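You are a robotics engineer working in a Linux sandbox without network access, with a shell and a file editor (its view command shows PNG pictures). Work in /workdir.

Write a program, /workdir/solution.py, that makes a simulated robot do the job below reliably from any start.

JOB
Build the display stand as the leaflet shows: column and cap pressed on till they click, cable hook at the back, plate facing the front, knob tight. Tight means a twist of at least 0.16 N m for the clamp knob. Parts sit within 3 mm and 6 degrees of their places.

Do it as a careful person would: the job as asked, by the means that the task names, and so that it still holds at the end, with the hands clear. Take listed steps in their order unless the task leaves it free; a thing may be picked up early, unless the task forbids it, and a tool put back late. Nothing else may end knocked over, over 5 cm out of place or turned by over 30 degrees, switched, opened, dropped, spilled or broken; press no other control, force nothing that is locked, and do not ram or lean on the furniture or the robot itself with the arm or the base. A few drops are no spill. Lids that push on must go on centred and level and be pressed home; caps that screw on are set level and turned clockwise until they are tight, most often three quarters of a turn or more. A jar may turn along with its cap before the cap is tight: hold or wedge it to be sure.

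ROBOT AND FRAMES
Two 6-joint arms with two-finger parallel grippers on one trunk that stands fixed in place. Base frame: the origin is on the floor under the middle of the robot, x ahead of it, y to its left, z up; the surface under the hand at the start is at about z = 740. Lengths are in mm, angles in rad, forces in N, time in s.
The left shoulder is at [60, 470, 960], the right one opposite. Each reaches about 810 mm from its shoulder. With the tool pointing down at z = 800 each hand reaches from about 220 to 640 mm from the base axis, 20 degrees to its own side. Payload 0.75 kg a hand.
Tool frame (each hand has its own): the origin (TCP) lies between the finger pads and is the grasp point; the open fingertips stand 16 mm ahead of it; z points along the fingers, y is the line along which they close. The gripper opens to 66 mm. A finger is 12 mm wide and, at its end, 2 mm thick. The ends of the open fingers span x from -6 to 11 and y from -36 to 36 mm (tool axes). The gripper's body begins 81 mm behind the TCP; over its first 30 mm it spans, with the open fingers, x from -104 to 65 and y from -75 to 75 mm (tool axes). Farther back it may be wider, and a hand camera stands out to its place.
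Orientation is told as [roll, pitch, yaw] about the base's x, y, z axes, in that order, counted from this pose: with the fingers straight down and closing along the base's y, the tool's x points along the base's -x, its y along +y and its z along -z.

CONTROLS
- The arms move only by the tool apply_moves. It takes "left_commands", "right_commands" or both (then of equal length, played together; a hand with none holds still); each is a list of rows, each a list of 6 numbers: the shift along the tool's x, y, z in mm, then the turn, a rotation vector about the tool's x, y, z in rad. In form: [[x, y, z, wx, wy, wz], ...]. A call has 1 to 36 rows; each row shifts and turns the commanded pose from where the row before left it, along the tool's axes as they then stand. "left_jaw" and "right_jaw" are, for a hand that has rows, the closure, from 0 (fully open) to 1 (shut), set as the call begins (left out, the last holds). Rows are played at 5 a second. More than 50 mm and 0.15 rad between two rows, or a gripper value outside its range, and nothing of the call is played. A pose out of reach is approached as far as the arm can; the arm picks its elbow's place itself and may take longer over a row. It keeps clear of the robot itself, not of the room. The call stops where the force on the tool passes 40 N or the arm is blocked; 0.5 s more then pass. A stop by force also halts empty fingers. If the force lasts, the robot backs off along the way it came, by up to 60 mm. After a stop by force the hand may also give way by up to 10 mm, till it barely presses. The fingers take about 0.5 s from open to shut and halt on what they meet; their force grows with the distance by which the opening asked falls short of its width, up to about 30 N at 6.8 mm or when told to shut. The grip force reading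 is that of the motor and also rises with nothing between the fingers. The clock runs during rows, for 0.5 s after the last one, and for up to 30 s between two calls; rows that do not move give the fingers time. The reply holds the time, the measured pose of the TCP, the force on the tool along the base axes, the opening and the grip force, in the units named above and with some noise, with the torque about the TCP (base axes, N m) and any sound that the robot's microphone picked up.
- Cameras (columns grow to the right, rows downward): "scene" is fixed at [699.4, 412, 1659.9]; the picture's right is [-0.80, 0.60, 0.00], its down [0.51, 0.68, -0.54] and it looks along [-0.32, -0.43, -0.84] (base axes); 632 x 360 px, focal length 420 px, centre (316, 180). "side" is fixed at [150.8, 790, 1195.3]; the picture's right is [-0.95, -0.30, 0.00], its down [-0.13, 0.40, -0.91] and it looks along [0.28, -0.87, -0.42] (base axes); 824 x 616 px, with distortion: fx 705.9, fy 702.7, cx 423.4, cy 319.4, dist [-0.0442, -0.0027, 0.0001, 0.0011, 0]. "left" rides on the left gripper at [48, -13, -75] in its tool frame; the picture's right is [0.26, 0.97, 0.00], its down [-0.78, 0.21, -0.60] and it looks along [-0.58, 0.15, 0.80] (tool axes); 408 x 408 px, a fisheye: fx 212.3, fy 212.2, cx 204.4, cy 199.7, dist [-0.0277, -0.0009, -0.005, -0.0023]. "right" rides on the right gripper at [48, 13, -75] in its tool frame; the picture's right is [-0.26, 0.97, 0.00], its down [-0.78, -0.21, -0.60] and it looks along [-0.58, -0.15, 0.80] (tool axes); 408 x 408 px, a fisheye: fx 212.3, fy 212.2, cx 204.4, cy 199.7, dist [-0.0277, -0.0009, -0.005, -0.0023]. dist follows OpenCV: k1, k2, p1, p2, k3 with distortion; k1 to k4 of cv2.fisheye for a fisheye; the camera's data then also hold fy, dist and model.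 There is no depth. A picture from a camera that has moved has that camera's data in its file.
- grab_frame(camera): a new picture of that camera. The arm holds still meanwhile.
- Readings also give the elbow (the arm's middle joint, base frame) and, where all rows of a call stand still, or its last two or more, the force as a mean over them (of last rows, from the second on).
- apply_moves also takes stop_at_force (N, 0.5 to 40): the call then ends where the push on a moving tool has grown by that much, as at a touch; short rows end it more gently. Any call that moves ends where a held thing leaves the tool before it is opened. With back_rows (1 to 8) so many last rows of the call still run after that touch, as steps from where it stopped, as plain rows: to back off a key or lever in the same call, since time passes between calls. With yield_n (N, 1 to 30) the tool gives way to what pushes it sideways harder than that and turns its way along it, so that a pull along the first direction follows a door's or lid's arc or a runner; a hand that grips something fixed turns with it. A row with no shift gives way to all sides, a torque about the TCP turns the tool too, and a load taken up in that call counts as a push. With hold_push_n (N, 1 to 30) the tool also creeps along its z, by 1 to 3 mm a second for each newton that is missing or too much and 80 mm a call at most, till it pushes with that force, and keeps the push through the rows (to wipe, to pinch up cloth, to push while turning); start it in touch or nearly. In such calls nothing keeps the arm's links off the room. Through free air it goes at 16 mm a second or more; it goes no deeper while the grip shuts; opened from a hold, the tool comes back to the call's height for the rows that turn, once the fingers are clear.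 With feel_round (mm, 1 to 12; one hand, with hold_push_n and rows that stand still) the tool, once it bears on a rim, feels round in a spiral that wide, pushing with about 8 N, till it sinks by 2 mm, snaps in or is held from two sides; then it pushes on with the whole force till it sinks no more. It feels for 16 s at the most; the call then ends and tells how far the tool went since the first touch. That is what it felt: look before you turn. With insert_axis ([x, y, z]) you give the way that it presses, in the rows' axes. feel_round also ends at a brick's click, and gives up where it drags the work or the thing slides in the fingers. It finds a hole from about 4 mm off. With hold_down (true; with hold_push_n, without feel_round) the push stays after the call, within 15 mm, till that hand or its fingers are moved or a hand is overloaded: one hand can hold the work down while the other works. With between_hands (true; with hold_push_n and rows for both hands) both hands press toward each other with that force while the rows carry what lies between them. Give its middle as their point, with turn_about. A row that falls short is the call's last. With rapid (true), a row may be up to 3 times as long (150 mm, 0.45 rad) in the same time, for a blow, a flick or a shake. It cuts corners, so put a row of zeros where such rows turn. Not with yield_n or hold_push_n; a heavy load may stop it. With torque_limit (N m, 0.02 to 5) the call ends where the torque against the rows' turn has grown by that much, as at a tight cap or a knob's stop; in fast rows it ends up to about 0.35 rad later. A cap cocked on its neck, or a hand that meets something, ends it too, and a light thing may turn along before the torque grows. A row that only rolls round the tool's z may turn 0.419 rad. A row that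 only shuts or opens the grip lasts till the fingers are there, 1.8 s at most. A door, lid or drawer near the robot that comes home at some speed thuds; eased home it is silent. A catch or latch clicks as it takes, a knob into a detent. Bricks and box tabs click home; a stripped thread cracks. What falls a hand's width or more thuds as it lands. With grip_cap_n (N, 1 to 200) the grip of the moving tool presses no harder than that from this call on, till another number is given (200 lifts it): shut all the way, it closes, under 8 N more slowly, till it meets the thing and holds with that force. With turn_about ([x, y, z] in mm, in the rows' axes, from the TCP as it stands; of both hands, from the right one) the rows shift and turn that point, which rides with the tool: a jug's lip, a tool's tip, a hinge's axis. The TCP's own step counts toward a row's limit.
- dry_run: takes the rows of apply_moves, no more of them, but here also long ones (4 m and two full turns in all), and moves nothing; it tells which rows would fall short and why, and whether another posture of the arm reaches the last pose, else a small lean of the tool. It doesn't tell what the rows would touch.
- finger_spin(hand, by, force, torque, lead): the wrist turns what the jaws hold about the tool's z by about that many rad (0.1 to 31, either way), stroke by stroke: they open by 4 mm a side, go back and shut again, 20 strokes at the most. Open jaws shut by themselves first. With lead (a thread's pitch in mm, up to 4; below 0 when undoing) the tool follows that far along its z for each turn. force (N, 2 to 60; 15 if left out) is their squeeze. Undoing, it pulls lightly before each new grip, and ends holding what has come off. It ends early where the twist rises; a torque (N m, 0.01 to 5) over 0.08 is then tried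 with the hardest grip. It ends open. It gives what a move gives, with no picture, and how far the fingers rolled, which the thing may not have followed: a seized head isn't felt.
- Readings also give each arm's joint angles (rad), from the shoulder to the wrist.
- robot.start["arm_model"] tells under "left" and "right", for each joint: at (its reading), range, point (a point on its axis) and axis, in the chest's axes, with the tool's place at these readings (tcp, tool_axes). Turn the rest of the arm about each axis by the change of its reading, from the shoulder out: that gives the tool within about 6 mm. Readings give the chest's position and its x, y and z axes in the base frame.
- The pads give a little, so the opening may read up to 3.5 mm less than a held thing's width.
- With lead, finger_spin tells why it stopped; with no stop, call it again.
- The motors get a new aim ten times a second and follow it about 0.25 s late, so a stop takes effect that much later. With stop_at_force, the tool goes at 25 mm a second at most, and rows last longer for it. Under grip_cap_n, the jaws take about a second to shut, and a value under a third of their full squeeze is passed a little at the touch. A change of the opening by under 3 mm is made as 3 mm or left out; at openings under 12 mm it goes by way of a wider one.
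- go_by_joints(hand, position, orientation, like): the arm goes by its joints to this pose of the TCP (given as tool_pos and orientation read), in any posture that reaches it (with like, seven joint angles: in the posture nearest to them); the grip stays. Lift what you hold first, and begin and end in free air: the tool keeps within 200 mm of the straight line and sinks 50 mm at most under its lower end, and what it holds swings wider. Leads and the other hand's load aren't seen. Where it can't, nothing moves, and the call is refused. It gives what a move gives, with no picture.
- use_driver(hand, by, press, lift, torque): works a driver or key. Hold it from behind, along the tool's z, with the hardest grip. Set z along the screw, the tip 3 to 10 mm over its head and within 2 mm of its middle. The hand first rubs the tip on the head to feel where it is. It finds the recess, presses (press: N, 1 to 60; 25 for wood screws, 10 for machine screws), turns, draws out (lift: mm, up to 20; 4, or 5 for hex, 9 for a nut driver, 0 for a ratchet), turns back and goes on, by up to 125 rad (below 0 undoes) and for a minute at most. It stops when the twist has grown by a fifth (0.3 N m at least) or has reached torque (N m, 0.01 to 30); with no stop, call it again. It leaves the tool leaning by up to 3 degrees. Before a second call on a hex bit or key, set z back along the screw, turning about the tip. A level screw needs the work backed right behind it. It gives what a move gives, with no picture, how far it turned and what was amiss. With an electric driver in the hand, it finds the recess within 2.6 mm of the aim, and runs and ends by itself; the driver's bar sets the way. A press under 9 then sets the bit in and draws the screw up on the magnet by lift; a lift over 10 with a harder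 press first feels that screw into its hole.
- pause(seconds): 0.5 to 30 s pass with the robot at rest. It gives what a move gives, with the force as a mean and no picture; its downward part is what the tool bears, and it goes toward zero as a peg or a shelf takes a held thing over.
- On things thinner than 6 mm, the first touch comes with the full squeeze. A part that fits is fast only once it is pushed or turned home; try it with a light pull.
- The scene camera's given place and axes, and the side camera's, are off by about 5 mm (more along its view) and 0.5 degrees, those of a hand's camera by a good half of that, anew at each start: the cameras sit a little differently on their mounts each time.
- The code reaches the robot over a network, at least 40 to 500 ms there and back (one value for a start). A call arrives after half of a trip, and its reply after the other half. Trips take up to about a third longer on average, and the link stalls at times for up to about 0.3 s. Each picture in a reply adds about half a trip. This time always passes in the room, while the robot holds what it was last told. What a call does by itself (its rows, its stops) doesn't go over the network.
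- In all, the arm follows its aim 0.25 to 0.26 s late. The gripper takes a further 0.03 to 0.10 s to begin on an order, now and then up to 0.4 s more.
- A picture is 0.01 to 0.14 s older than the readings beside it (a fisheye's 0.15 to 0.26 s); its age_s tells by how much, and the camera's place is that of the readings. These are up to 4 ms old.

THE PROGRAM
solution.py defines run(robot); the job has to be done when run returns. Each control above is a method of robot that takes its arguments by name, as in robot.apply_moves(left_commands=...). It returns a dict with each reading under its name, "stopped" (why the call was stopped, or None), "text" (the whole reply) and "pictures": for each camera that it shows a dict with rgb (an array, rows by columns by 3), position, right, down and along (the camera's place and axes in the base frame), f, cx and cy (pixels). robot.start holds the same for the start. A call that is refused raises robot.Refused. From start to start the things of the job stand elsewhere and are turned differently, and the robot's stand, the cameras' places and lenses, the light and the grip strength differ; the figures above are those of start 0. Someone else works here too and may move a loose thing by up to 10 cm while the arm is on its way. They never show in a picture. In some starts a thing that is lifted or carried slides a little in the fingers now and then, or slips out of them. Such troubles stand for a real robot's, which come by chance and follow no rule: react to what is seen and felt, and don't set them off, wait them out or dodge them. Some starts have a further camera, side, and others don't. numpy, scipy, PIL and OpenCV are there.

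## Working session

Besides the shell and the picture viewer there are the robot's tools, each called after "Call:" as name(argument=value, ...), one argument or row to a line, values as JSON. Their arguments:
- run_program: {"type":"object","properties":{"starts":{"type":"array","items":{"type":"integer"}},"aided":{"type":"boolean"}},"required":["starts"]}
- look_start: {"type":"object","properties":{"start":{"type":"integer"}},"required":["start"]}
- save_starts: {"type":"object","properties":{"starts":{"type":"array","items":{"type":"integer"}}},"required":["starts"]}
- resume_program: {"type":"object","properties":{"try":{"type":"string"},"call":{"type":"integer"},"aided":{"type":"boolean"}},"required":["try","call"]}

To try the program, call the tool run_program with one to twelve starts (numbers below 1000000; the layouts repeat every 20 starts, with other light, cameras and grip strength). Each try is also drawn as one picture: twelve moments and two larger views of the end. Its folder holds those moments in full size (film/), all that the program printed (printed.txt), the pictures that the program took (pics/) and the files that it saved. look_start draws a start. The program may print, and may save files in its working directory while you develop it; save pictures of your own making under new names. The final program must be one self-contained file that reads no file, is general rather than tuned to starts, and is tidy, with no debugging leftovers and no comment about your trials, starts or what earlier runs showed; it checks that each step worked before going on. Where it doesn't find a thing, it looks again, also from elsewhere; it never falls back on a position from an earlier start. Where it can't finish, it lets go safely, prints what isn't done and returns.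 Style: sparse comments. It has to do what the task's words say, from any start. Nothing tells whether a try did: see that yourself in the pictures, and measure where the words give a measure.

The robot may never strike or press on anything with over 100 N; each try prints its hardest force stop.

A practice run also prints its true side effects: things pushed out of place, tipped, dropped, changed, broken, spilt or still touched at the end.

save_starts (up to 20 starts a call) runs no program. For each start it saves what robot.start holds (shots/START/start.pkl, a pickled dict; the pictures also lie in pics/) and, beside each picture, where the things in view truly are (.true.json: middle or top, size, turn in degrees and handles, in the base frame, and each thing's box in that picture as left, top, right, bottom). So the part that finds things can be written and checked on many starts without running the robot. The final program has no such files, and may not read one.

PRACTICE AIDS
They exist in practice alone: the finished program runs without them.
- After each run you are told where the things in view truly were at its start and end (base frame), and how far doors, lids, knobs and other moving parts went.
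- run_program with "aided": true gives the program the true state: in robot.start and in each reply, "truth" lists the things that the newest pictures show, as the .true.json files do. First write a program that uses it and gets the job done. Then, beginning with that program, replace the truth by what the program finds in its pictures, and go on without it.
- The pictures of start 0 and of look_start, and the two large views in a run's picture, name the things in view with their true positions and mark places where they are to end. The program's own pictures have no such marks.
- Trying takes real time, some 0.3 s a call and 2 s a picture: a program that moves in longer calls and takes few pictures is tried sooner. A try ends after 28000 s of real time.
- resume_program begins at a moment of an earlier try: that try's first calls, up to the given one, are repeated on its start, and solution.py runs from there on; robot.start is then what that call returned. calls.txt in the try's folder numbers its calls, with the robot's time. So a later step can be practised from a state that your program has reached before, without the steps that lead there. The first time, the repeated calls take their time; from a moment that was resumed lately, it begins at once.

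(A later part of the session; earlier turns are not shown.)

```bash
cd /workdir; cat src/view.py src/belief.py src/arm.py
```

```text
# Pictures

LENS_CIRCLE = 1.055


def crowding(uv):
    """How many of the points fall on about the same pixels as each of them."""
    return np.exp(-cdist(uv, uv, "sqeuclidean").clip(0, 40) / 2.9).sum(1)


class View:
    """One picture of a hand's fisheye camera; its node is the camera's pose in the room."""

    def __init__(self, picture, node, mount, width):
        self.rgb = np.ascontiguousarray(picture["rgb"])
        self.image = self.rgb.astype(np.float32)
        self.f = np.array([picture["f"], picture["fy"]])
        self.c = np.array([picture["cx"], picture["cy"]])
        self.dist = [float(k) for k in picture["dist"]]
        self.node, self.mount, self.width = node, mount, width
        self.screens = []

    def project(self, P):
        x, y, z = np.moveaxis(P, -1, 0)
        r = np.sqrt(x * x + y * y + 1e-12)
        t = np.arctan2(r, z)
        scale = t * self.stretch(t) / r
        return np.stack([v * scale * f + c for v, f, c in zip((x, y), self.f.tolist(), self.c.tolist())], -1)

    def stretch(self, angle):
        k, t2 = self.dist, np.minimum(angle, 1.3) ** 2
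        return 1 + t2 * (k[0] + t2 * (k[1] + t2 * (k[2] + t2 * k[3])))

    def rays(self, uv):
        xy = (np.asarray(uv, float) - self.c) / self.f
        t = rd = norm(xy) + 1e-9
        for _ in range(6):
            t = rd / self.stretch(t)
        return np.concatenate([xy * (np.sin(t) / rd)[..., None], np.cos(t)[..., None]], -1)

    def inside(self, uv, border=4):
        framed = ((uv > border) & (uv < np.array(self.rgb.shape[1::-1]) - 1 - border)).all(-1)
        return framed & (norm(uv - self.c) < LENS_CIRCLE * self.f[0] - border)

    def sample(self, uv, image):
        flat = uv.reshape(-1, 2).astype(np.float32)
        count = len(flat)
        flat = np.concatenate([flat, np.zeros((1024 - count % 1024, 2), np.float32)])
        out = cv2.remap(image, flat.reshape(-1, 1024, 2), None, cv2.INTER_LINEAR, borderMode=cv2.BORDER_REPLICATE)
        return out.reshape((len(flat),) + image.shape[2:])[:count].reshape(uv.shape[:-1] + image.shape[2:])

    def behind_hand(self, P, margin=1.2):
        """Which points, given in the camera's frame, the gripper hides."""
        Q, eye = apply(self.mount, P), self.mount[:3, 3]
        hidden = unit(Q - eye)[:, 2] < 0.07
        for s in (1, -1):
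            flip, shift = np.array([1, s, 1]), np.array([0, self.width / 2, 0])
            hidden |= FINGER.blocked(Q * flip - shift, eye * flip - shift, margin)
        return hidden

    def hidden(self, P, others):
        """Which points, given in the camera's frame, are out of view."""
        hidden = ~self.inside(self.project(P))
        hidden[~hidden] = self.behind_hand(P[~hidden])
        for shape, T in self.screens + list(others):
            X = inv(T) @ self.node.T
            Q, eye = apply(X, P), X[:3, 3]
            share = np.clip((Q - eye) @ (shape.centre - eye) / (dot(Q - eye, Q - eye) + 1e-9), 0, 1)
            near = ~hidden & (norm(eye + share[:, None] * (Q - eye) - shape.centre) < shape.reach)
            if near.any():
                hidden[near] = shape.blocked(Q[near], eye)
        return hidden

    def edges(self, shape, X, others=(), spacing=3.0):
        """The visible edge points of a shape whose pose in the camera's frame is X."""
        eye = inv(X)[:3, 3]
        near = max(norm(eye - shape.centre) - 0.5 * shape.reach, 60)
        found = shape.outline(eye, max(1, int(round(spacing * near / self.f[0] / shape.step))))
        P = apply(X, found[0] + 0.5 * found[2])
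        keep = self.inside(self.project(P)) if others is None else ~self.hidden(P, others)
        p, t, m, weight, contour = (column[keep] for column in found)
        return p, t, m, weight / crowding(self.project(apply(X, p))), contour

    def linearise(self, X, p, t, m):
        """Pixel places, outward pixel normals, and the pixels gained along these by small moves of the shape."""
        pc = apply(X, p)
        uv = self.project(pc)
        J = np.stack([(self.project(pc + 0.01 * e) - uv) / 0.01 for e in X[:3, :3].T], -1)
        d = unit(np.einsum("nij,nj->ni", J, t))
        n = np.c_[d[:, 1], -d[:, 0]]
        n *= np.where(dot(n, np.einsum("nij,nj->ni", J, m)) < 0, -1, 1)[:, None]
        g = np.einsum("ni,nij->nj", n, J)
        return uv, n, np.c_[g, np.cross(p, g)]

    def search(self, uv, n, spread):
        """The offset of the likeliest picture edge near each point, and its strength from 0 to 1."""
        reach = np.ceil(2.2 * spread + 0.5) + 1
        s = np.arange(-reach, reach + 0.01, 0.5)
        sideways = np.array([-1.5, -0.5, 0.5, 1.5])[:, None] * np.c_[-n[:, 1], n[:, 0]][:, None, None]
        colour = self.sample(uv[:, None, None] + s[:, None, None] * n[:, None, None] + sideways, self.image).mean(2)
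        step = norm(colour[:, 3:] - colour[:, :-3]) / np.sqrt(3)
        level = (colour[:, 3:] + colour[:, :-3]).mean(-1) / 2
        strength = (step ** 2 / (step ** 2 + (3.0 + 0.08 * level) ** 2))[:, 1:-1]
        s = ((s[3:] + s[:-3]) / 2)[1:-1]
        a, b, c = step[:, :-2], step[:, 1:-1], step[:, 2:]
        merit = np.where((b >= a) & (b > c), strength * b ** 0.3, 0) * np.exp(-0.5 * (s / (1.3 * spread)) ** 2)
        k = np.arange(len(uv)), merit.argmax(1)
        offset = s[k[1]] + 0.25 * np.clip((a[k] - c[k]) / np.minimum(a[k] - 2 * b[k] + c[k], -1e-6), -1, 1)
        return offset, strength[k] * (merit[k] > 0)


# Estimation: one Kalman filter over the arms' errors, the cameras and the things

STATES = 6 * 56
# How far from its expected place an edge is sought in each round of a fit, in pixels; at 0, hints are followed.
FINE, HINTED = (2.5, 2, 1.5, 1.2, 1, 1), (0, 0, 3, 2.5, 2, 1.5, 1, 1)


def spread_of(shift, turn):
    return np.r_[np.broadcast_to(shift, 3), np.broadcast_to(turn, 3)]


PLAY = dict.fromkeys(TURNS, spread_of(0.6, 0.02))
PLAY.update(column=spread_of(0.2, 0.004), arm=spread_of(0.5, 0.016), plate=spread_of(0.7, 0.035))


class Guess:
    """A pose, and how it changes with the filter's state."""

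    def __init__(self, T, J=np.zeros((6, STATES))):
        self.T, self.J = T, J

    def __matmul__(self, other):
        other = other if isinstance(other, Guess) else Guess(other)
        return Guess(self.T @ other.T, adjoint(inv(other.T)) @ self.J + other.J)

    def inverse(self):
        return Guess(inv(self.T), -adjoint(self.T) @ self.J)


class Node:
    """A pose that is known only roughly."""

    def __init__(self, belief, guess, sigma):
        self.belief = belief
        self.index = min(set(range(STATES // 6)) - set(belief.nodes))
        self.slot = slice(6 * self.index, 6 * self.index + 6)
        belief.nodes[self.index] = self
        self.become(guess, sigma)

    def become(self, guess, sigma):
        guess = guess if isinstance(guess, Guess) else Guess(guess)
        P, k = self.belief.P, self.slot
        cross = guess.J @ P
        own = cross @ guess.J.T + np.diag(np.square(sigma))
        P[k], P[:, k] = cross, cross.T
        P[k, k] = own
        self.T = guess.T.copy()

    def loosen(self, sigma, pivot=pose()):
        A = adjoint(pivot)
        self.belief.P[self.slot, self.slot] += A @ np.diag(np.square(sigma)) @ A.T

    def fade(self, rest, sigma, keep):
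        """Lets the estimate slip back toward a pose round which it scatters by sigma."""
        faded = Guess(moved(rest, keep * difference(rest, self.T)), keep * self.guess().J)
        self.become(faded, sigma * np.sqrt(1 - keep ** 2))

    def guess(self):
        J = np.zeros((6, STATES))
        J[:, self.slot] = np.eye(6)
        return Guess(self.T, J)

    def nudge(self, d):
        self.T = moved(self.T, d)

    def forget(self):
        self.become(self.T, np.zeros(6))
        del self.belief.nodes[self.index]


class Offsets(Node):
    """Six joint offsets, kept where other nodes keep their pose."""

    def nudge(self, d):
        self.T = self.T + d


class Thing(Node):
    """A part, with its pose counted from its parent: the room (None), a hand or another part."""

    def __init__(self, belief, kind, guess, sigma, parent=None):
        super().__init__(belief, guess, sigma)
        self.kind, self.shape, self.parent = kind, SHAPES[kind], parent
        self.rest = None

    def rest_at(self, T):
        """Takes it that the part sits on its parent at this pose, with some play."""
        self.rest = T
        self.become(T, PLAY[self.kind])

    def place(self):
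        return self.parent.place() @ self.guess() if self.parent else self.guess()

    def where(self):
        return self.parent.where() @ self.T if self.parent else self.T

    def root(self):
        return self.parent.root() if isinstance(self.parent, Thing) else self

    def hand_to(self, parent, sigma):
        place = self.place()
        self.become(parent.place().inverse() @ place if parent else place, sigma)
        self.parent = parent


class Sight:
    """The edges of a shape in one view."""

    def __init__(self, view, shape, place, others=None):
        self.view, self.shape, self.place, self.others = view, shape, place, others
        self.score = self.count = self.support = 0.0
        self.hint = None

    def guess(self):
        return self.view.node.guess().inverse() @ self.place()

    def floor(self, X):
        eye = inv(X)[:3, 3]
        N = np.diag([0.0] * 3 + [0.004 ** 2] * 3)
        N[:3, :3] = (0.1 + 0.0008 * norm(eye)) ** 2 * np.eye(3) + 0.003 ** 2 * np.outer(eye, eye)
        return N

    def search(self, uv, n, spread):
        return self.view.search(uv, n, spread)

    def measure(self, X, spread, fresh):
        if not spread:
            H = np.diag(spread_of(1, 1e4)) * (self.hint is not None)
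            return H, H @ difference(X, X if self.hint is None else self.hint)
        if fresh:
            others = self.others and [(thing.shape, thing.where()) for thing in self.others]
            self.found = self.view.edges(self.shape, X, others)
        p, t, m, w, contour = self.found
        uv, n, J = self.view.linearise(X, p, t, m)
        offset, strength = self.search(uv, n, spread)
        self.count = w.sum()
        self.support = np.sum(w * strength * np.exp(-0.5 * (offset / 0.8) ** 2))
        self.score = self.support / (self.count + 3)
        weight = w * strength ** 2 / (1 + (offset / (0.6 * spread)) ** 2) ** 2 / spread ** 2
        J = np.c_[J, contour]
        H, b = J.T @ (J * weight[:, None]), J.T @ (weight * offset)
        # The last column lets blur thicken or thin the whole outline a little.
        gain = H[:6, 6] / (H[6, 6] + 1 / 0.25 ** 2)
        return H[:6, :6] - np.outer(gain, H[6, :6]), b[:6] - gain * b[6]


class Tie:
    """The knowledge that a pose equals a given one, within sigma along each of its axes."""

    def __init__(self, guess, T, sigma):
        self.guess, self.T, self.H = guess, T, np.diag(1 / np.square(sigma))

    def floor(self, X):
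        return np.zeros((6, 6))

    def measure(self, X, spread, fresh):
        return self.H, self.H @ difference(X, self.T)


def diagonal(blocks):
    M = np.zeros((6 * len(blocks),) * 2)
    for i, B in enumerate(blocks):
        M[6 * i:6 * i + 6, 6 * i:6 * i + 6] = B
    return M


class Belief:
    def __init__(self):
        self.P = np.zeros((STATES, STATES))
        self.nodes = {}

    def save(self):
        return self.P.copy(), [(node, node.T) for node in self.nodes.values()]

    def restore(self, saved):
        self.P = saved[0].copy()
        for node, T in saved[1]:
            node.T = T

    def covariance(self, guess):
        return guess.J @ self.P @ guess.J.T

    def sigma(self, guess):
        return np.sqrt(np.diag(self.covariance(guess)))

    def update(self, clues, spreads=FINE):
        """Moves the estimates till they agree with the clues: sights and ties."""
        if not clues:
            return
        before = [(node, node.T) for node in self.nodes.values()]
        shift, slack = np.zeros(STATES), np.zeros(6 * len(clues))
        for index, spread in enumerate(spreads):
            guesses = [clue.guess() for clue in clues]
            J = np.concatenate([g.J for g in guesses])
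            N = diagonal([clue.floor(g.T) for clue, g in zip(clues, guesses)])
            found = [clue.measure(moved(g.T, own), spread, index % 2 == 0)
                     for clue, g, own in zip(clues, guesses, slack.reshape(-1, 6))]
            H, b = diagonal([f[0] for f in found]), np.concatenate([f[1] for f in found])
            gain = self.P @ J.T
            K = np.linalg.inv(np.eye(len(b)) + H @ (J @ gain + N))
            pull = K @ (H @ (J @ shift + slack) + b)
            shift, slack = gain @ pull, N @ pull
            for node, T in before:
                node.T = T
                node.nudge(shift[node.slot])
        P = self.P - gain @ K @ H @ gain.T
        self.P = (P + P.T) / 2

    def absorb(self, sights, spreads=FINE, least=0.33):
        """Updates by those sights that fit well, and returns them."""
        saved = self.save()
        while sights:
            self.update(sights, spreads)
            good = [s for s in sights if s.score >= least]
            if all(s in good or s.count < 8 for s in sights):
                return good
            self.restore(saved)
            sights = good
        return []


# One arm: its calibration and its moves

DRIFT = spread_of(0.5, 0.003)
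FRICTION_LAG = np.array([0.005, 0.013, 0.007, 0.003, 0.002, 0.003])
SCATTER = np.array([0.002, 0.003, 0.003, 0.008, 0.006, 0.008])
STIFFNESS = np.array([70.0, 160.0, 200.0, 55.0, 75.0, 28.0])
OPEN = 66.0
OUT_OF_REACH = "out of reach"
# The middle of the pads, and the end of the shut fingers
PAD, TIP = np.array([3.0, 0.0, 10.0]), np.array([3.3, 0.0, 15.7])


def camera_pose(picture):
    axes = np.c_[picture["right"], picture["down"], picture["along"]]
    return pose(picture["position"], Rotation.from_matrix(axes).as_matrix())


class Arm:
    def __init__(self, robot, belief, name, sounds):
        self.robot, self.belief, self.name, self.sounds = robot, belief, name, sounds
        self.root = pose(shoulder(name) - 127 * UP)
        self.offsets = Offsets(belief, np.zeros(6), np.full(6, 0.027))
        self.base = Node(belief, self.root, spread_of(2.5, 0.006))
        self.flange = Node(belief, pose([-1, 0.3, 0]), spread_of(1.5, 0.008))
        self.drift = Node(belief, pose(), DRIFT)
        self.reading = None
        self.note(robot.start)
        self.command = self.reading
        self.given_mount = inv(self.reading) @ camera_pose(robot.start["pictures"][name])
        self.mount = Node(belief, self.given_mount, spread_of([2.3, 2.3, 4.5], 0.006))
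        self.bias, self.lag = np.zeros(6), FRICTION_LAG.copy()
        self.doubt = np.array([np.diag([0.006, 0.25 * lag]) ** 2 for lag in FRICTION_LAG])
        self.partner = self.held = self.held_width = None
        self.calibrated = self.adrift = False
        self.calibrate(robot.start["pictures"][name])

    def note(self, reply):
        value = {key[len(self.name) + 1:]: v for key, v in reply.items() if key.startswith(self.name + "_")}
        self.set_reading(pose(value["tool_pos"], Rotation.from_euler("xyz", value["orientation"]).as_matrix() @ DOWN))
        self.angles = np.delete(np.array(value["joint angles"], float), 2)
        self.width, self.force, self.twist = value["width"], norm(value["force"]), value["moment"][2]

    def set_reading(self, T):
        if self.reading is not None:
            d = difference(self.reading, T)
            self.drift.fade(pose(), DRIFT, np.exp(-(norm(d[:3]) + 150 * norm(d[3:])) / 250))
        self.reading = T

    def call(self, control, **options):
        reply = getattr(self.robot, control)(**options)
        for arm in (self, self.partner):
            arm.note(reply)
        return self.listen(reply)

    def listen(self, reply):
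        self.sounds += [line for line in reply["text"].splitlines() if line.startswith("heard")]
        return reply

    # The true pose of the tool

    def place(self):
        q = self.angles + self.offsets.T
        T = forward(self.name, q)
        J = np.zeros((6, STATES))
        J[:, self.offsets.slot] = difference(T, forward(self.name, q + 1e-5 * np.eye(6))).T / 1e-5
        rest = inv(self.root) @ self.reading @ inv(forward(self.name, self.angles))
        return self.base.guess() @ rest @ Guess(T, J) @ self.flange.guess() @ self.drift.guess()

    def where(self):
        return self.links(self.q)[1]

    @property
    def q(self):
        return inverse(self.name, self.reading, self.angles)

    def links(self, q):
        fore, tool = self.base.T @ inv(self.root) @ np.array(links(self.name, q + self.offsets.T))
        return fore, tool @ self.flange.T @ self.drift.T

    def solve(self, G, near=None):
        """The joint readings at which the tool is truly at the poses G."""
        T = self.root @ inv(self.base.T) @ G @ inv(self.flange.T @ self.drift.T)
        return inverse(self.name, T, near) - self.offsets.T

    def calibrate(self, picture):
        """Finds where the camera sits on the hand, if a picture shows the fingers well enough."""
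        sight = Sight(View(picture, self.mount, pose(), self.width), finger_edges(self.width), lambda: Guess(pose()))
        before = self.belief.save()
        best = 0.8, before
        for shift in sorted(itertools.product(range(-2, 3), range(-2, 3), range(-3, 4)), key=norm):
            sight.hint = inv(self.mount.T @ pose(np.multiply(shift, [3, 3, 4.5])))
            self.belief.update([sight], HINTED + (1, 1))
            best = max(best, (sight.score, self.belief.save()), key=lambda b: b[0])
            self.belief.restore(before)
            if best[0] > 0.85 and norm(shift) > 1:
                break
        self.belief.restore(best[1])
        self.calibrated = best[1] is not before

    def picture(self):
        picture = self.listen(self.robot.grab_frame(camera=self.name))["pictures"][self.name]
        self.set_reading(camera_pose(picture) @ inv(self.given_mount))
        if not self.calibrated and not self.held:
            self.calibrate(picture)
        node = Node(self.belief, self.place() @ self.mount.guess(), spread_of(0.05, 0.0004))
        return View(picture, node, self.mount.T, self.width)

    # Moves

    def play(self, poses, opening=None, check=True, **options):
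        """Commands these poses, one a row. Returns why the robot stopped, or None."""
        poses = np.concatenate([line(a, b, 48, 0.41 if norm(difference(a, b)[:5]) < 1e-7 else 0.145)
                                for a, b in zip([self.command, *poses], poses)])
        if opening is not None:
            options[self.name + "_jaw"] = float(np.clip(1 - opening / OPEN, 0, 1))
        for part in np.array_split(poses, (len(poses) + 35) // 36):
            rows = difference(np.concatenate([[self.command], part[:-1]]), part).round(7)
            reply = self.call("apply_moves", **{self.name + "_commands": rows.tolist()}, **options)
            stopped = reply["stopped"] or (OUT_OF_REACH if OUT_OF_REACH in reply["text"] else None)
            self.command = self.reading if stopped else part[-1]
            self.adrift |= bool(stopped) or self.force > 30
            if check and self.lost_hold():
                raise Trouble(f"the {self.held.kind} slipped out of the fingers")
            if stopped:
                return stopped
        return None

    def lost_hold(self):
        return self.held is not None and self.width < self.held_width - 8

    def follow(self, path, opening=None, learn=True):
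        """Runs through joint readings, leading each moving joint by its friction, then lets the joints rest."""
        side = np.clip(np.diff(np.vstack([self.q, path]), axis=0) / 0.0006, -1, 1)
        lead = path + self.bias + side * self.lag
        self.doubt[:, 0, 0] += min(0.001 + 0.015 * norm((path[-1] - self.q)[:5]), 0.007) ** 2
        self.doubt[:, 1, 1] += (0.03 * FRICTION_LAG) ** 2
        stopped = self.play(forward(self.name, np.vstack([lead, lead[-1], path[-1] + self.bias])), opening)
        if stopped and stopped != OUT_OF_REACH:
            raise Trouble(f"the {self.name} hand met something")
        self.adrift |= np.abs(path[-1] - self.q).max() > 0.04
        if learn and not stopped and self.force < 10 and np.abs(path[-1] - self.q).max() < 0.04:
            self.learn(np.clip(path[-1] - self.q, -0.02, 0.02), side[-1])
        return stopped

    def renew_command(self):
        """Gives the commanded pose outright: rows only add to it, and the robot resets it under overload."""
        T = forward(self.name, self.q + self.bias)
        angles = Rotation.from_matrix(T[:3, :3] @ DOWN).as_euler("xyz")
        with contextlib.suppress(self.robot.Refused):
            self.call("go_by_joints", hand=self.name, position=T[:3, 3].tolist(), orientation=angles.tolist(),
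                      like=np.insert(self.angles, 2, 0).tolist())
            self.command, self.adrift = T, False

    def learn(self, short, side):
        """Adapts each joint's sag and friction to how far it fell short, coming from the given side."""
        H = np.c_[np.ones(6), side]
        spread = dot(self.doubt, H[:, None])
        gain = spread * ((np.abs(side) == 1) / (dot(H, spread) + SCATTER ** 2))[:, None]
        self.bias = np.clip(self.bias + gain[:, 0] * short, -0.04, 0.04)
        self.lag = np.clip(self.lag + gain[:, 1] * short, 0.5 * FRICTION_LAG, 1.8 * FRICTION_LAG)
        self.doubt -= gain[:, :, None] * spread[:, None]

    def straight(self, G, step=8.0, learn=True):
        return self.follow(self.chain(line(self.where(), G, step)), learn=learn)

    def chain(self, poses, near=None):
        path = [self.q if near is None else near]
        for G in poses:
            path.append(self.solve(G, path[-1]))
        return np.array(path[1:])

    def settle(self, G, tolerance, point=PAD, tries=3):
        """Corrects the tool's pose till a point of it is within the tolerance; height counts for less."""
        for attempt in range(tries + 1):
            T = self.where()
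            error = norm((apply(G, point) - apply(T, point)) * [1, 1, 0.5])
            turn = norm(difference(T, G)[3:])
            if (error < tolerance and turn < 0.02) or attempt == tries:
                return error
            goal = pose(apply(G, point), T[:3, :3]) @ pose(-point) if turn < 0.012 else G
            self.follow(self.solve(goal, self.q)[None])

    def deflection(self, q, force, point=np.zeros(3)):
        """How far the soft joints must be commanded past q for a point of the tool to exert a force."""
        spots = apply(forward(self.name, q + 1e-5 * np.r_[np.zeros((1, 6)), np.eye(6)]), point)
        return (spots[1:] - spots[0]) @ force / 1e-5 / 1000 / STIFFNESS

    def exert(self, G, forces, point=np.zeros(3), **options):
        """Aims at the pose G while pushing with each of the forces in turn, one a row."""
        q = self.solve(G, self.q)
        return self.play(forward(self.name, np.array([q + self.bias + self.deflection(q, f, point) for f in forces])),
                         **options)

    def relax(self):
        self.play(line(self.command, forward(self.name, self.q + self.bias), 10))

    def roll(self, angle, step, **options):
        turns = np.linspace(0, angle, int(abs(angle) / step) + 2)[1:]
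        return self.play(self.command @ pose(R=rz(turns)), **options)

    def grip(self, opening):
        self.play([self.command] * 3, opening)

    def feel_for_hole(self):
        down = (-UP @ self.where()[:3, :3]).tolist()
        rows = {self.name + "_commands": [[0] * 6] * 2}
        self.call("apply_moves", **rows, hold_push_n=4, feel_round=3.5, insert_axis=down)
        self.command = self.reading
```

```bash
cd /workdir; cat src/room.py src/find.py
```

```text
# Keeping clear of things

FAR = 30.0
FLOOR = block(-500, 1500, -1500, 1500, 0, TABLE)
PLATFORM = block(-200, 185, -600, 600, 700, 836)
FOREARM = block(0, FORE + 25, -32, 32, -32, 32)
JAWS = block(-25, 30, -60, 60, -80, 16)


class Cloud:
    """Points on a body, each with a margin, in small groups."""

    def __init__(self, points, margins, cell=30.0, size=16):
        group = np.unique(np.floor(points / cell), axis=0, return_inverse=True)[1].ravel()
        members = [np.flatnonzero(group == g) for g in range(group.max() + 1)]
        index = np.array([np.resize(m[i:i + size], size) for m in members for i in range(0, len(m), size)])
        self.points, self.margins = points[index], np.broadcast_to(margins, len(points))[index]
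        self.centres = self.points.mean(1)
        self.radii = (norm(self.points - self.centres[:, None]) + self.margins).max(1)

    def gap(self, poses, obstacles, limit=FAR):
        """For each pose of the body, its distance from the obstacles, up to the limit."""
        best = np.full(len(poses), float(limit))
        for shape, T in obstacles:
            local = inv(T) @ poses
            outside = np.clip(np.abs(apply(local, self.centres) - shape.centre) - shape.half, 0, None)
            i, j = np.nonzero(norm(outside) < self.radii + limit)
            for k in np.array_split(np.arange(len(i)), len(i) // 1000 + 1) if len(i) else ():
                gaps = shape.distance(apply(local[i[k]], self.points[j[k]])) - self.margins[j[k]]
                np.minimum.at(best, i[k], gaps.min(1))
        return best


def finger_cloud():
    fine, coarse = FINGER.skin(4), FINGER.skin(9)
    return np.r_[fine[fine[:, 2] > -10], coarse[coarse[:, 2] <= -10]]


FINGER_POINTS, GRIPPER_POINTS = finger_cloud(), GRIPPER.skin(12)
FOREARM_CLOUD = Cloud(np.outer(np.arange(0, FORE + 1, 20), [1, 0, 0]), 36.0)
SKINS = {kind: shape.skin(6) for kind, shape in SHAPES.items() if kind != "board"}


def hand_cloud(width, held=None):
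    """The hand with its fingers this far apart, and the part that it holds."""
    finger = FINGER_POINTS + [0, width / 2, 0]
    points = np.r_[finger, finger * [1, -1, 1], GRIPPER_POINTS]
    margins = np.clip(-points[:, 2] / 16, 0, 6)
    if held:
        skin = apply(held.T, SKINS[held.kind])
        points, margins = np.r_[points, skin], np.r_[margins, np.zeros(len(skin))]
    return Cloud(points, margins)


empty_hand = functools.cache(hand_cloud)


def bodies(arm):
    fore, tool = arm.links(arm.q)
    return [(GRIPPER, tool), (JAWS, tool), (FOREARM, fore)]


class Room:
    def __init__(self):
        self.things, self.fixtures = [], []
        self.random = np.random.default_rng(0)

    def obstacles(self, skip=()):
        things = [(t.shape, t.where()) for t in self.things if t not in skip and t.root().parent is None]
        return [(FLOOR, pose()), (PLATFORM, pose())] + self.fixtures + things

    def gap(self, arm, q, cloud, obstacles, limit=FAR):
        fore, tool = arm.links(q)
        return np.minimum(cloud.gap(tool, obstacles, limit), FOREARM_CLOUD.gap(fore, obstacles, limit))

    def route(self, arm, goal, cloud, margin=20.0):
        """Joint readings, a row apart, that lead to the goal through free air."""
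        obstacles = self.obstacles() + bodies(arm.partner)
        ends = np.array([arm.q, goal])
        tools = arm.links(ends)[1]
        room_at_ends = self.gap(arm, ends, cloud, obstacles)
        known = {}

        def free(i, j):
            if (i, j) not in known:
                path = joint_line(arm.name, stops[i], stops[j], 14, 0.1)
                away = [norm(difference(T, arm.links(path)[1]) * spread_of(1, 100)) for T in tools]
                need = np.minimum(margin, np.min(room_at_ends[:, None] - 1 + margin / 100 * np.array(away), 0))
                known[i, j] = (self.gap(arm, path, cloud, obstacles) >= need).all()
            return known[i, j]

        stops = list(ends)
        for extra in (0, 10, 30, 60):
            while len(stops) < 2 + extra:
                share = self.random.choice([0, 1, self.random.random()])
                T = forward(arm.name, ends[0] + share * (ends[1] - ends[0]))
                T[:3, 3] += self.random.normal(size=3) * extra + UP * self.random.uniform(20, 200)
                T[:2, 3] += unit((shoulder(arm.name) - T[:3, 3])[:2]) * self.random.uniform(0, 120)
                q = inverse(arm.name, T, ends[0] + share * (ends[1] - ends[0]))
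                if np.isfinite(strain(q)):
                    stops.append(q)
            length = norm((np.array(stops)[:, None] - stops) * [1, 1, 1, 0.5, 0.5, 0.3]) + 0.05
            ways = [(0, 1)] + [(0, i, 1) for i in range(2, len(stops))]
            ways += [(0, i, j, 1) for i, j in itertools.permutations(range(2, len(stops)), 2)]
            for way in sorted(ways, key=lambda w: length[w[:-1], w[1:]].sum()):
                legs = sorted(zip(way, way[1:]), key=lambda leg: min(leg))
                if all(known.get(leg, True) for leg in legs) and all(free(*leg) for leg in legs):
                    return np.concatenate([joint_line(arm.name, stops[i], stops[j]) for i, j in zip(way, way[1:])])
        if margin > 10:
            return self.route(arm, goal, cloud, margin / 2)
        raise Trouble(f"no free way for the {arm.name} arm")

    def travel(self, arm, goal, opening=None):
        if not np.isfinite(strain(goal, True)):
            raise Trouble(f"the {arm.name} arm cannot reach that far")
        if arm.adrift:
            arm.renew_command()
        path = self.route(arm, goal, hand_cloud(max(opening or 0, arm.width), arm.held))
        eased = np.vstack([(arm.q + path[0]) / 2, path[:-1], (3 * path[-1] + np.vstack([arm.q, path])[-2]) / 4, goal])
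        stopped = arm.follow(eased, opening)
        if stopped or np.abs(arm.q - goal).max() > 0.15:
            raise Trouble(f"the {arm.name} arm did not arrive ({stopped or 'other posture'})")

    def withdraw(self, arm):
        """Draws the hand straight out into free air."""
        T, cloud, obstacles = arm.where(), hand_cloud(arm.width, arm.held), self.obstacles()
        back, home = -T[:3, 2], unit((shoulder(arm.name) - T[:3, 3]) * [1, 1, 0])
        best = -np.inf, T
        for length, way in itertools.product((60, 90, 120), (back, UP, back + unit(back * [1, 1, 0]), back + home)):
            G = pose(length * unit(way)) @ T
            path = arm.chain(line(T, G, 5))
            gap = self.gap(arm, np.vstack([arm.q, path]), cloud, obstacles)
            merit = min(gap[-1], 15) + 5 * min(gap.min() - min(gap[0], 4), 0) - length / 30 - min(strain(path[-1]), 20)
            best = max(best, (merit, G), key=lambda b: b[0])
        arm.straight(best[1], learn=False)


def joint_line(hand, a, b, step=26.0, turn=0.12):
    T = forward(hand, a + np.linspace(0, 1, 9)[:, None] * (b - a))
    d = difference(T[:-1], T[1:])
    count = int(8 * max(norm(d[:, :3]).max() / step, norm(d[:, 3:]).max() / turn, np.abs(b - a).max() / 8 / 0.15)) + 1
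    return a + np.linspace(0, 1, count + 1)[1:, None] * (b - a)


# Finding things by their colours and outlines

TINT = {"board": "light", "foot": "dark", "boot": "dark", "cap": "dark", "arm": "dark", "spacer": "grey",
        "column": "pale", "clip": "red", "knob": "red", "plate": "blue", "washer": "gold"}
BAND = 12.0
ON_PEG = {"plate": pose([0, 0, 38.7], ry(0.055)), "washer": pose(8 * UP)}
LYING_LOOSE = spread_of([5, 5, 4], [0.1, 0.1, 0.08])
# How far a part may shift unnoticed
ON_GROUND, IN_HAND = spread_of([3, 3, 2], [0.02, 0.02, 0.06]), spread_of([2.5, 0.3, 2.5], [0.015, 0.06, 0.015])
# The pegs that are part of the board
PEGS = [block(x - r, x + r, y - r, y + r, 0, top) for x, y, r, top in ((-86, 190, 4.5, 60), (-86, 190, 8, 38),
                                                                       (-90, 285, 5, 8))]
WALL = block(-700, 700, 570, 700, -10, 700)
CELL = 3.0
MERIT = np.array([0.6, 0.2, 0.2])
RANDOM = np.random.default_rng(0)


def soft(x):
    return 0.5 + 0.5 * np.tanh(x / 2)


def tint_maps(image):
    """How far each pixel has each tint, judged against the green mat."""
    r, g, b = np.moveaxis(cv2.GaussianBlur(image, (0, 0), 0.8) + 4, -1, 0)
    ratios = np.log(np.stack([r / g, b / g, (r + g + b) / 3], -1))
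    mat = ratios[(ratios[..., 0] < -0.16) & (ratios[..., 1] < -0.08) & (ratios[..., 2] > 4)]
    mat = np.median(mat, 0) if len(mat) > 1500 else np.float32([-0.28, -0.22, 4.75])
    warm, cold, bright = np.moveaxis(ratios - mat, -1, 0)
    maps = {"green": soft((0.17 - warm) / 0.04) * soft((0.15 - cold) / 0.04),
            "red": soft((warm - 0.68) / 0.06) * soft((cold + 0.35) / 0.06),
            "blue": soft((cold - 0.2) / 0.03) * soft((cold - warm + 0.1) / 0.04),
            "gold": soft((-0.16 - cold) / 0.04) * soft((warm - 0.18) / 0.03) * soft((0.75 - warm) / 0.06)}
    plain = np.clip(1 - sum(maps.values()), 0, 1)
    for name, share in (("dark", -bright), ("grey", 0.3 - bright), ("pale", bright + 0.3), ("light", bright - 0.1)):
        maps[name] = plain * soft(share / 0.09)
    maps["grey"] += maps["green"] * soft((-0.25 - bright) / 0.07)
    return maps


def edge_field(image):
    """The strength of the edges from 0 to 1, as a vector at twice the angle of their normals."""
    smooth = cv2.GaussianBlur(image, (0, 0), 0.7)
    gy, gx = np.gradient(smooth, axis=(0, 1))
    field = cv2.GaussianBlur(np.stack([(gx * gx - gy * gy).mean(-1), 2 * (gx * gy).mean(-1)], -1), (0, 0), 0.7)
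    return field / (norm(field) + (2.5 + 0.06 * smooth.mean(-1)) ** 2)[..., None]


class Scan:
    """A view prepared for searching, with the gripper and the given things blanked out."""

    def __init__(self, view, known=()):
        self.view = view
        height, width = view.rgb.shape[:2]
        uv = np.stack(np.meshgrid(np.arange(1.5, width, 4), np.arange(1.5, height, 4)), -1)
        hidden = view.hidden(900 * view.rays(uv.reshape(-1, 2)), [(t.shape, t.where()) for t in known])
        hidden = cv2.resize(hidden.reshape(uv.shape[:2]).astype(np.float32), (width, height))
        self.clear = (hidden < 0.15).astype(np.float32)
        self.tints, self.field = tint_maps(view.image), edge_field(view.image) * self.clear[..., None]
        self.ready = {}

    def maps(self, kind):
        if kind not in self.ready:
            own = self.tints[TINT[kind]]
            dark = self.tints["dark"]
            other = {"board": self.tints["green"], "column": dark, "spacer": 1 - dark}.get(kind, 1 - own)
            colours = [np.where(self.clear, own, 0.5), np.where(self.clear, other, 0.6)]
            self.ready = {kind: np.dstack([self.field, *colours]).astype(np.float32)}
        return self.ready[kind]

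    def at(self, points, image):
        """The image's values at points of the room, and how well these are seen."""
        P = apply(inv(self.view.node.T), points)
        uv = self.view.project(P)
        weight = self.view.sample(uv, self.clear) * self.view.inside(uv) * np.minimum(350 / norm(P), 1.2) ** 2
        return self.view.sample(uv, image), weight

    def sees(self, kind, T):
        weight = self.at(apply(T, SPOTS[kind]), self.clear)[1]
        return weight.mean() * np.mean(weight > 0)


class Look:
    """How a kind of thing looks in one scan at about the pose T: its edges, and spots in and around it."""

    def __init__(self, scan, kind, T):
        self.view, self.maps = scan.view, scan.maps(kind)
        X = inv(self.view.node.T) @ T
        shape, eye = SHAPES[kind], inv(X)[:3, 3]
        p, t, m, weight, contour = shape.outline(eye, max(1, len(shape.axis) // 220))
        uv, n, _ = self.view.linearise(X, p, t, m)
        weight = weight / crowding(uv)
        self.normals = np.c_[n[:, 0] ** 2 - n[:, 1] ** 2, 2 * n[:, 0] * n[:, 1]] * (weight / weight.sum())[:, None]
        inside = SPOTS[kind][~shape.blocked(SPOTS[kind] + 1.5 * unit(eye - SPOTS[kind]), eye)]
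        around = (p + 3 * norm(eye - p)[:, None] / self.view.f[0] * m)[contour]
        around = around[~shape.blocked(around + 700 * unit(around - eye), eye)]
        if kind == "column":
            inside, around = inside[inside[:, 2] > BAND + 2], inside[inside[:, 2] < BAND - 1]
        if kind == "board":
            out, depth = unit(m * [1, 1, 0]), np.resize([4, 8, 14, 22], (len(p), 1))
            inside, around = p - depth * out, p + 0.8 * depth * out
        self.points = np.c_[np.r_[p, inside, around], np.ones(len(p) + len(inside) + len(around))].T.astype(np.float32)
        self.ends = len(p), len(p) + len(inside)

    def rate(self, T):
        """For each of the poses T, how well the edges, the colours inside and those around agree, from 0 to 1."""
        P = (inv(self.view.node.T) @ T)[:, :3].astype(np.float32) @ self.points
        edges, inside, around = np.split(self.view.sample(self.view.project(P.swapaxes(1, 2)), self.maps), self.ends, 1)
        colours = [part.sum(1) / max(part.shape[1], 1) for part in (inside[..., 2], around[..., 3])]
        along = edges[..., 0] * self.normals[:, 0] + edges[..., 1] * self.normals[:, 1]
        return np.stack([along.clip(0, None).sum(1), *colours], -1)


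class Pattern:
    """The looks of a kind of thing in those scans that show it best."""

    def __init__(self, scans, kind, T, most=4):
        weights = np.array([scan.sees(kind, T) + 1e-6 for scan in scans])
        chosen = np.argsort(-weights)[:most]
        self.looks, self.weights = [Look(scans[i], kind, T) for i in chosen], weights[chosen]

    def rate(self, T):
        return np.average([look.rate(T) for look in self.looks], 0, self.weights)

    def improve(self, guess, count=400, rounds=12, mix=MERIT):
        """Draws ever closer samples round a pose, given with its covariance. Returns the best pose and its merit."""
        T, spread = guess
        mean, stiffness = np.zeros(6), np.linalg.inv(spread)
        for _ in range(rounds):
            d = mean + RANDOM.normal(size=(count, 6)) @ np.linalg.cholesky(spread).T
            merit = self.rate(moved(T, d)) @ mix - 0.002 * dot(d @ stiffness, d)
            order = np.argsort(-merit)[:count // 14]
            mean, spread = d[order].mean(0), 0.75 * np.cov(d[order].T) + 0.25 * spread
        return moved(T, d[order[0]]), merit[order[0]]


def surface_spots(kind):
    points = SHAPES[kind].skin(4 if kind != "board" else 100)
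    points = RANDOM.permutation(points[np.abs(SHAPES[kind].distance(points)) < 0.3])
    return np.r_[points[:110], points[points[:, 2] < BAND][:40 * (kind == "column")]]


SPOTS = {kind: surface_spots(kind) for kind in SHAPES}


def scout(sight, kind, scan, tries=1):
    """Gives a sight the pose that a wide search finds as its hint."""
    guess, camera = sight.guess(), sight.view.node
    covariance = 2 * camera.belief.covariance(guess) + np.diag(spread_of(0.3, 0.003) ** 2)
    pattern = Pattern([scan], kind, camera.T @ guess.T)
    found = [pattern.improve((camera.T @ guess.T, covariance)) for _ in range(tries)]
    sight.hint = inv(camera.T) @ max(found, key=lambda f: f[1])[0]


def slipped(scan, part, before):
    """The likeliest poses in the hand of a part that may have swung round or slid between the pads."""
    hand, found = part.parent.where(), []
    A = adjoint(inv(before) @ pose(PAD))
    covariance = A @ np.diag(spread_of([7, 0.3, 7], [0.01, 0.08, 0.01]) ** 2) @ A.T
    mix = MERIT * [1, 0, 0] if part.kind == "column" else MERIT
    for T in hand @ pose(PAD, ry(np.arange(-1.6, 1.61, 0.2))) @ pose(-PAD) @ before:
        pattern = Pattern([scan], part.kind, T)
        T, merit = pattern.improve((T, covariance), 300, 6, mix)
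        if part.kind == "column":
            lengthwise = backed(T, np.arange(-100, 100, 0.7))
            T = lengthwise[(pattern.rate(lengthwise) @ mix).argmax()]
            T, merit = pattern.improve((T, covariance / 9), 100, 3, mix)
        found.append((T, merit))
    return [inv(hand) @ T for T, _ in sorted(found, key=lambda f: -f[1])[:6]]


def loose(T, point, sigma):
    """The pose T, with the covariance of shifts along the room's axes and turns about a point of the thing."""
    A = adjoint(inv(T) @ pose(apply(T, point)))
    return T, A @ np.diag(np.square(sigma)) @ A.T


class Border(Sight):
    """A sight of the board that, while it seeks far and wide, heeds only steps from cream to green."""

    def __init__(self, scan, board, others):
        super().__init__(scan.view, board.shape, board.place, others)
        self.contrast = (scan.tints["green"] - scan.tints["light"]).astype(np.float32)

    def search(self, uv, n, spread):
        if spread < 3:
            return super().search(uv, n, spread)
        s = np.arange(-2.5 * spread - 2, 2.5 * spread + 2.1)
        side = self.view.sample(uv[:, None] + s[:, None] * n[:, None], self.contrast)
        step, s = ((side[:, 4:] - side[:, :-4]).clip(0, 2) / 2) ** 2, s[2:-2]
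        k = (step * np.exp(-0.5 * (s / (1.5 * spread)) ** 2)).argmax(1)
        return s[k], step[np.arange(len(k)), k]


def mean_at(image, points, R):
    """For each cell of a plan view, the mean of its values at the points, turned by R round that cell."""
    cells = np.round((points @ R.T)[:, :2] / CELL).astype(int)
    half = np.abs(cells).max()
    kernel = np.zeros((2 * half + 1,) * 2, np.float32)
    np.add.at(kernel, tuple((cells + half).T), 1 / len(cells))
    return cv2.filter2D(image.astype(np.float32), -1, kernel)


def wedge(x, half_width):
    s, profile = Shape(), ((0, -8), (175, 262), (330, 262), (330, -8))
    s.solid([[x - back, y, z] for y in (-half_width, half_width) for back, z in profile])
    return s.done()


def usual_rests(kind):
    return [ON_PEG[kind]] if kind in ON_PEG else RESTS[kind][:1 + (kind == "column")]


def all_rests(kind):
    return usual_rests(kind)[:kind in ON_PEG] + RESTS[kind]


class Scene(Room):
    """What is known of the things on the table."""

    def __init__(self, belief):
        super().__init__()
        self.belief = belief
        in_front = pose([470, -60, BOARD_TOP], rz(np.pi))
        self.board = Thing(belief, "board", in_front, spread_of([70, 70, 0.3], [0.001, 0.001, 0.06]))
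        self.things.append(self.board)

    def furnish(self):
        """Marks the pegs, the leaflets behind the board and the wall beside it as things to keep clear of."""
        self.fixtures += [(shape, self.board.T) for shape in PEGS + [wedge(-168, 285), wedge(-330, 700), WALL]]

    def parts(self, kind):
        return [t for t in self.things if t.kind == kind]

    def sight(self, view, thing):
        return Sight(view, thing.shape, thing.place, [t for t in self.things if t is not thing])

    def lose(self, thing):
        self.things.remove(thing)
        thing.forget()

    def ground(self, p):
        height = np.full(p.shape[:-1], TABLE)
        for thing, top in [(self.board, BOARD_TOP)] + [(foot, BOARD_TOP + FOOT_TOP) for foot in self.parts("foot")]:
            height[thing.shape.distance(apply(inv(thing.T), lift(p[..., :2], top - 4))) < 0] = top
        return height

    def footing(self, thing):
        """The heights of the ground under a part, how far the part seems to be over it, and whether it is on a peg."""
        points = apply(thing.T, SKINS[thing.kind])
        under = np.full(1, BOARD_TOP) if thing.kind == "foot" else self.ground(points)
        pegs = PEGS if thing.kind in ON_PEG else []
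        on_peg = any(peg.distance(apply(inv(self.board.T), points)).min() < 2 for peg in pegs)
        return under, (points[:, 2] - under).min(), on_peg

    def level(self, thing):
        """Where a part seems to lie flat on level ground, takes that for certain. Returns whether it does."""
        under, _, on_peg = self.footing(thing)
        for rest in [] if on_peg else RESTS[thing.kind]:
            turn = Rotation.align_vectors([UP], [thing.T[:3, :3] @ rest[2, :3]])[0]
            middle = apply(thing.T, MIDDLES[thing.kind])
            height = under[0] + apply(rest, MIDDLES[thing.kind])[2]
            flat = pose(lift(middle[:2], height), turn.as_matrix()) @ pose(-middle) @ thing.T
            if np.ptp(under) == 0 and turn.magnitude() < 0.07 and norm(flat[:3, 3] - thing.T[:3, 3]) < 4:
                upright = pose(MIDDLES[thing.kind], rest[:3, :3].T)
                sigma = spread_of([99, 99, 0.3], [0.003, 0.003, 9])
                self.belief.update([Tie(lambda: thing.guess() @ upright, flat @ upright, sigma)], (1, 1))
                return True
        return False

    def on_table(self, p):
        x, y, _ = np.moveaxis(apply(inv(self.board.T), p), -1, 0)
        return (-290 < x) & (x < 190) & (abs(y) < 560) & ((x > -160) | (abs(y) > 230))

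    def anchor(self, view):
        """Ties a view to the board, however far off its camera is read."""
        scan = Scan(view)
        sight = Border(scan, self.board, self.things[1:])
        spreads = (20, 18, 16, 12, 10, 8, 6, 4, 3, 2, 1.5, 1, 1)
        if self.belief.sigma(sight.guess())[:3].max() > 25:
            scout(sight, "board", scan, 3)
            spreads = (0, 0) + spreads
        return bool(self.belief.absorb([sight], spreads, 0.6))

    def refit(self, view, thing, trust=0.55):
        """Fits a thing that may have shifted, with all that is on it. Returns the share of its edges that are seen."""
        before, scan, own = self.belief.save(), Scan(view), self.sight(view, thing)
        own.measure(own.guess().T, 1, True)
        best, expected, first = (0.0, 0.0, before), own.count, thing.T

        def starts():
            yield from ((first, 0.25, 1.0), (first, 1, 1.1))
            if best[1] < trust:
                yield from [(T, 1, 1.25) for T in slipped(scan, thing, first)] if thing.parent else [(first, 3, 1.2)]

        for T, scale, handicap in starts():
            self.belief.restore(before)
            thing.T = T
            sigma, pivot = (IN_HAND, PAD) if thing.parent else (ON_GROUND, apply(thing.T, MIDDLES[thing.kind]))
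            thing.loosen(scale * sigma * spread_of(1, min(1, 100 / thing.shape.reach)), inv(thing.T) @ pose(pivot))
            own = self.sight(view, thing)
            sights = [own] + [self.sight(view, t) for t in self.things if t is not thing and t.root() is thing]
            if scale >= 1:
                scout(own, thing.kind, scan)
            good = self.belief.absorb(sights, HINTED if scale >= 1 else FINE)
            own.score *= min(1, own.count / (0.6 * expected + 1))
            merit = sum(s.support - 0.2 * s.count for s in good) / handicap
            if merit > best[0]:
                best = merit, max(s.score for s in good), self.belief.save()
        self.belief.restore(best[2])
        lies_oddly = best[1] and not thing.parent and not self.level(thing)
        return best[1] - 0.1 * (lies_oddly and norm(difference(first, thing.T) * spread_of(1, 50)) > 4)

    def choose_fit(self, view, thing, poses):
        """Rests a thing at that one of the poses which the view bears out best. Returns whether it is seen at all."""
        sight, before, first, merits = self.sight(view, thing), self.belief.save(), thing.rest, []
        for thing.T in poses:
            sight.measure(sight.guess().T, 1.5, True)
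            merits.append(sight.support - 0.3 * sight.count)
        thing.rest_at(poses[np.argmax(merits)])
        if self.belief.absorb([sight], least=0.36):
            colour = Look(Scan(view), thing.kind, thing.where()).rate(thing.where()[None])[0, 1]
            if sight.score + colour > 0.95 + 0.2 * (thing.T[2, 3] > poses[0][2, 3] + 20):
                thing.rest = thing.T
                return True
        self.belief.restore(before)
        thing.rest = first
        return False

    def plan_view(self, scans, tint, height):
        """A grid this high over the ground, and the edges and the tint that the scans agree on there."""
        grid = np.stack(np.meshgrid(np.arange(-310, 211, CELL), np.arange(-580, 581, CELL), indexing="ij"), -1)
        points = apply(self.board.T, lift(grid, 0))
        points[..., 2] = ndimage.gaussian_filter(self.ground(points), 15 / CELL) + height
        seen = [scan.at(points, np.dstack([norm(scan.field), scan.tints[tint]])) for scan in scans]
        total = sum(weight for _, weight in seen)[..., None] + 0.5
        edges, own = np.moveaxis(sum(value * weight[..., None] for value, weight in seen) / total, -1, 0)
        return points, edges - ndimage.gaussian_filter(edges, 7 / CELL), own

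    def guesses(self, scans, kind, rest, count):
        """Rough poses in which a kind of part may be lying in a given way."""
        shape, eye = SHAPES[kind], apply(inv(rest), 3000 * UP)
        p, _, m, _, contour = shape.outline(eye)
        rim, around = apply(rest, p), apply(rest, (p + 7 * m)[contour])
        hull = planes_of(apply(rest, shape.points)[:, :2])
        around = around[(around[:, :2] @ hull[:, :2].T + hull[:, 2]).max(1) > 0]
        top = apply(rest, SKINS[kind][~shape.blocked(SKINS[kind] + unit(eye), eye)])
        height = np.percentile(rim[:, 2], 70)
        rim = rim[np.abs(rim[:, 2] - height) < 12]
        across = (rim - rim.mean(0))[:, :2] @ np.linalg.eigh(np.cov(rim[:, :2].T))[1][:, 0]
        tint, weight = TINT[kind], 0.2 if kind == "column" else 0.4
        if kind == "column" and height > 100:
            tint, top = "dark", 0.6 * top
        points, edges, own = self.plan_view(scans, tint, height)
        period = 2 * np.pi / (TURNS[kind] if abs(rest[2, 2]) > 0.99 else 1)
        turns = rz(np.linspace(0, period, int(period * norm(rim[:, :2]).max() / 6) + 1, endpoint=False))
        merit = np.array([np.minimum(mean_at(edges, rim[across > 0], R), mean_at(edges, rim[across <= 0], R))
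                          + weight * (mean_at(own, top, R) - (1 + (tint == "gold")) * mean_at(own, around, R))
                          for R in turns]) * self.on_table(points)
        window = 1 + int(len(turns) / period / 2), 9, 9
        peaks = np.argwhere((merit > 0.04) & (merit == ndimage.maximum_filter(merit, window, mode="wrap")))
        return [pose(points[i, j] - height * UP, self.board.T[:3, :3] @ turns[k]) @ rest
                for k, i, j in peaks[np.argsort(-merit[tuple(peaks.T)])][:count]]

    def polish(self, scans, kind, T, share, rounds):
        sigma = share * LYING_LOOSE * spread_of(1, min(1, 60 / SHAPES[kind].reach))
        return Pattern(scans, kind, T).improve(loose(T, MIDDLES[kind], sigma), 140, rounds)

    def add(self, kind, T, views):
        """Adds a part near the pose T and fits it to the views. Returns it, and the share of its edges seen."""
        thing = Thing(self.belief, kind, pose(apply(T, MIDDLES[kind])), spread_of(3, 0.08))
        thing.become(thing.guess() @ (inv(thing.T) @ T), np.zeros(6))
        sights = [self.sight(view, thing) for view in views]
        self.belief.update(sights)
        self.things.append(thing)
        return thing, sum(s.support for s in sights) / (sum(s.count for s in sights) + 15)

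    def overlaps(self, kind, T):
        spots, middle = apply(raised(T, 4), SPOTS[kind]), apply(T, MIDDLES[kind])
        return any((t.shape.distance(apply(inv(t.where()), spots)) < -1).mean() > 0.04
                   or norm(middle - apply(t.where(), MIDDLES[t.kind])) < 15 for t in self.things[1:])

    def find(self, kinds, views, rests, least, on_foot):
        """Adds one part of each of the listed kinds that the views show. Returns the kinds still missing."""
        scans = [Scan(view, [t for t in self.things[1:] if not (on_foot and t.kind == "foot")]) for view in views]
        candidates = []
        for kind in dict.fromkeys(kinds):
            count = kinds.count(kind)
            rough = [self.polish(scans, kind, T, 0.6, 1)
                     for rest in rests(kind) for T in self.guesses(scans, kind, rest, 7 + count)]
            for T, _ in sorted(rough, key=lambda r: -r[1])[:1 + count]:
                candidates.append((kind, *self.polish(scans, kind, self.polish(scans, kind, T, 1, 4)[0], 0.4, 4)))
        missing = list(kinds)
        for kind, T, merit in sorted(candidates, key=lambda c: -c[2]):
            if kind in missing and merit > 0.47 and not self.overlaps(kind, T):
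                saved = self.belief.save()
                thing, share = self.add(kind, T, views)
                _, height, on_peg = self.footing(thing)
                if merit + share - 0.03 * np.clip(abs(height - 4 * on_peg) - 4, 0, 12) > least:
                    missing.remove(kind)
                    self.level(thing)
                else:
                    self.lose(thing)
                    self.belief.restore(saved)
        return missing
```

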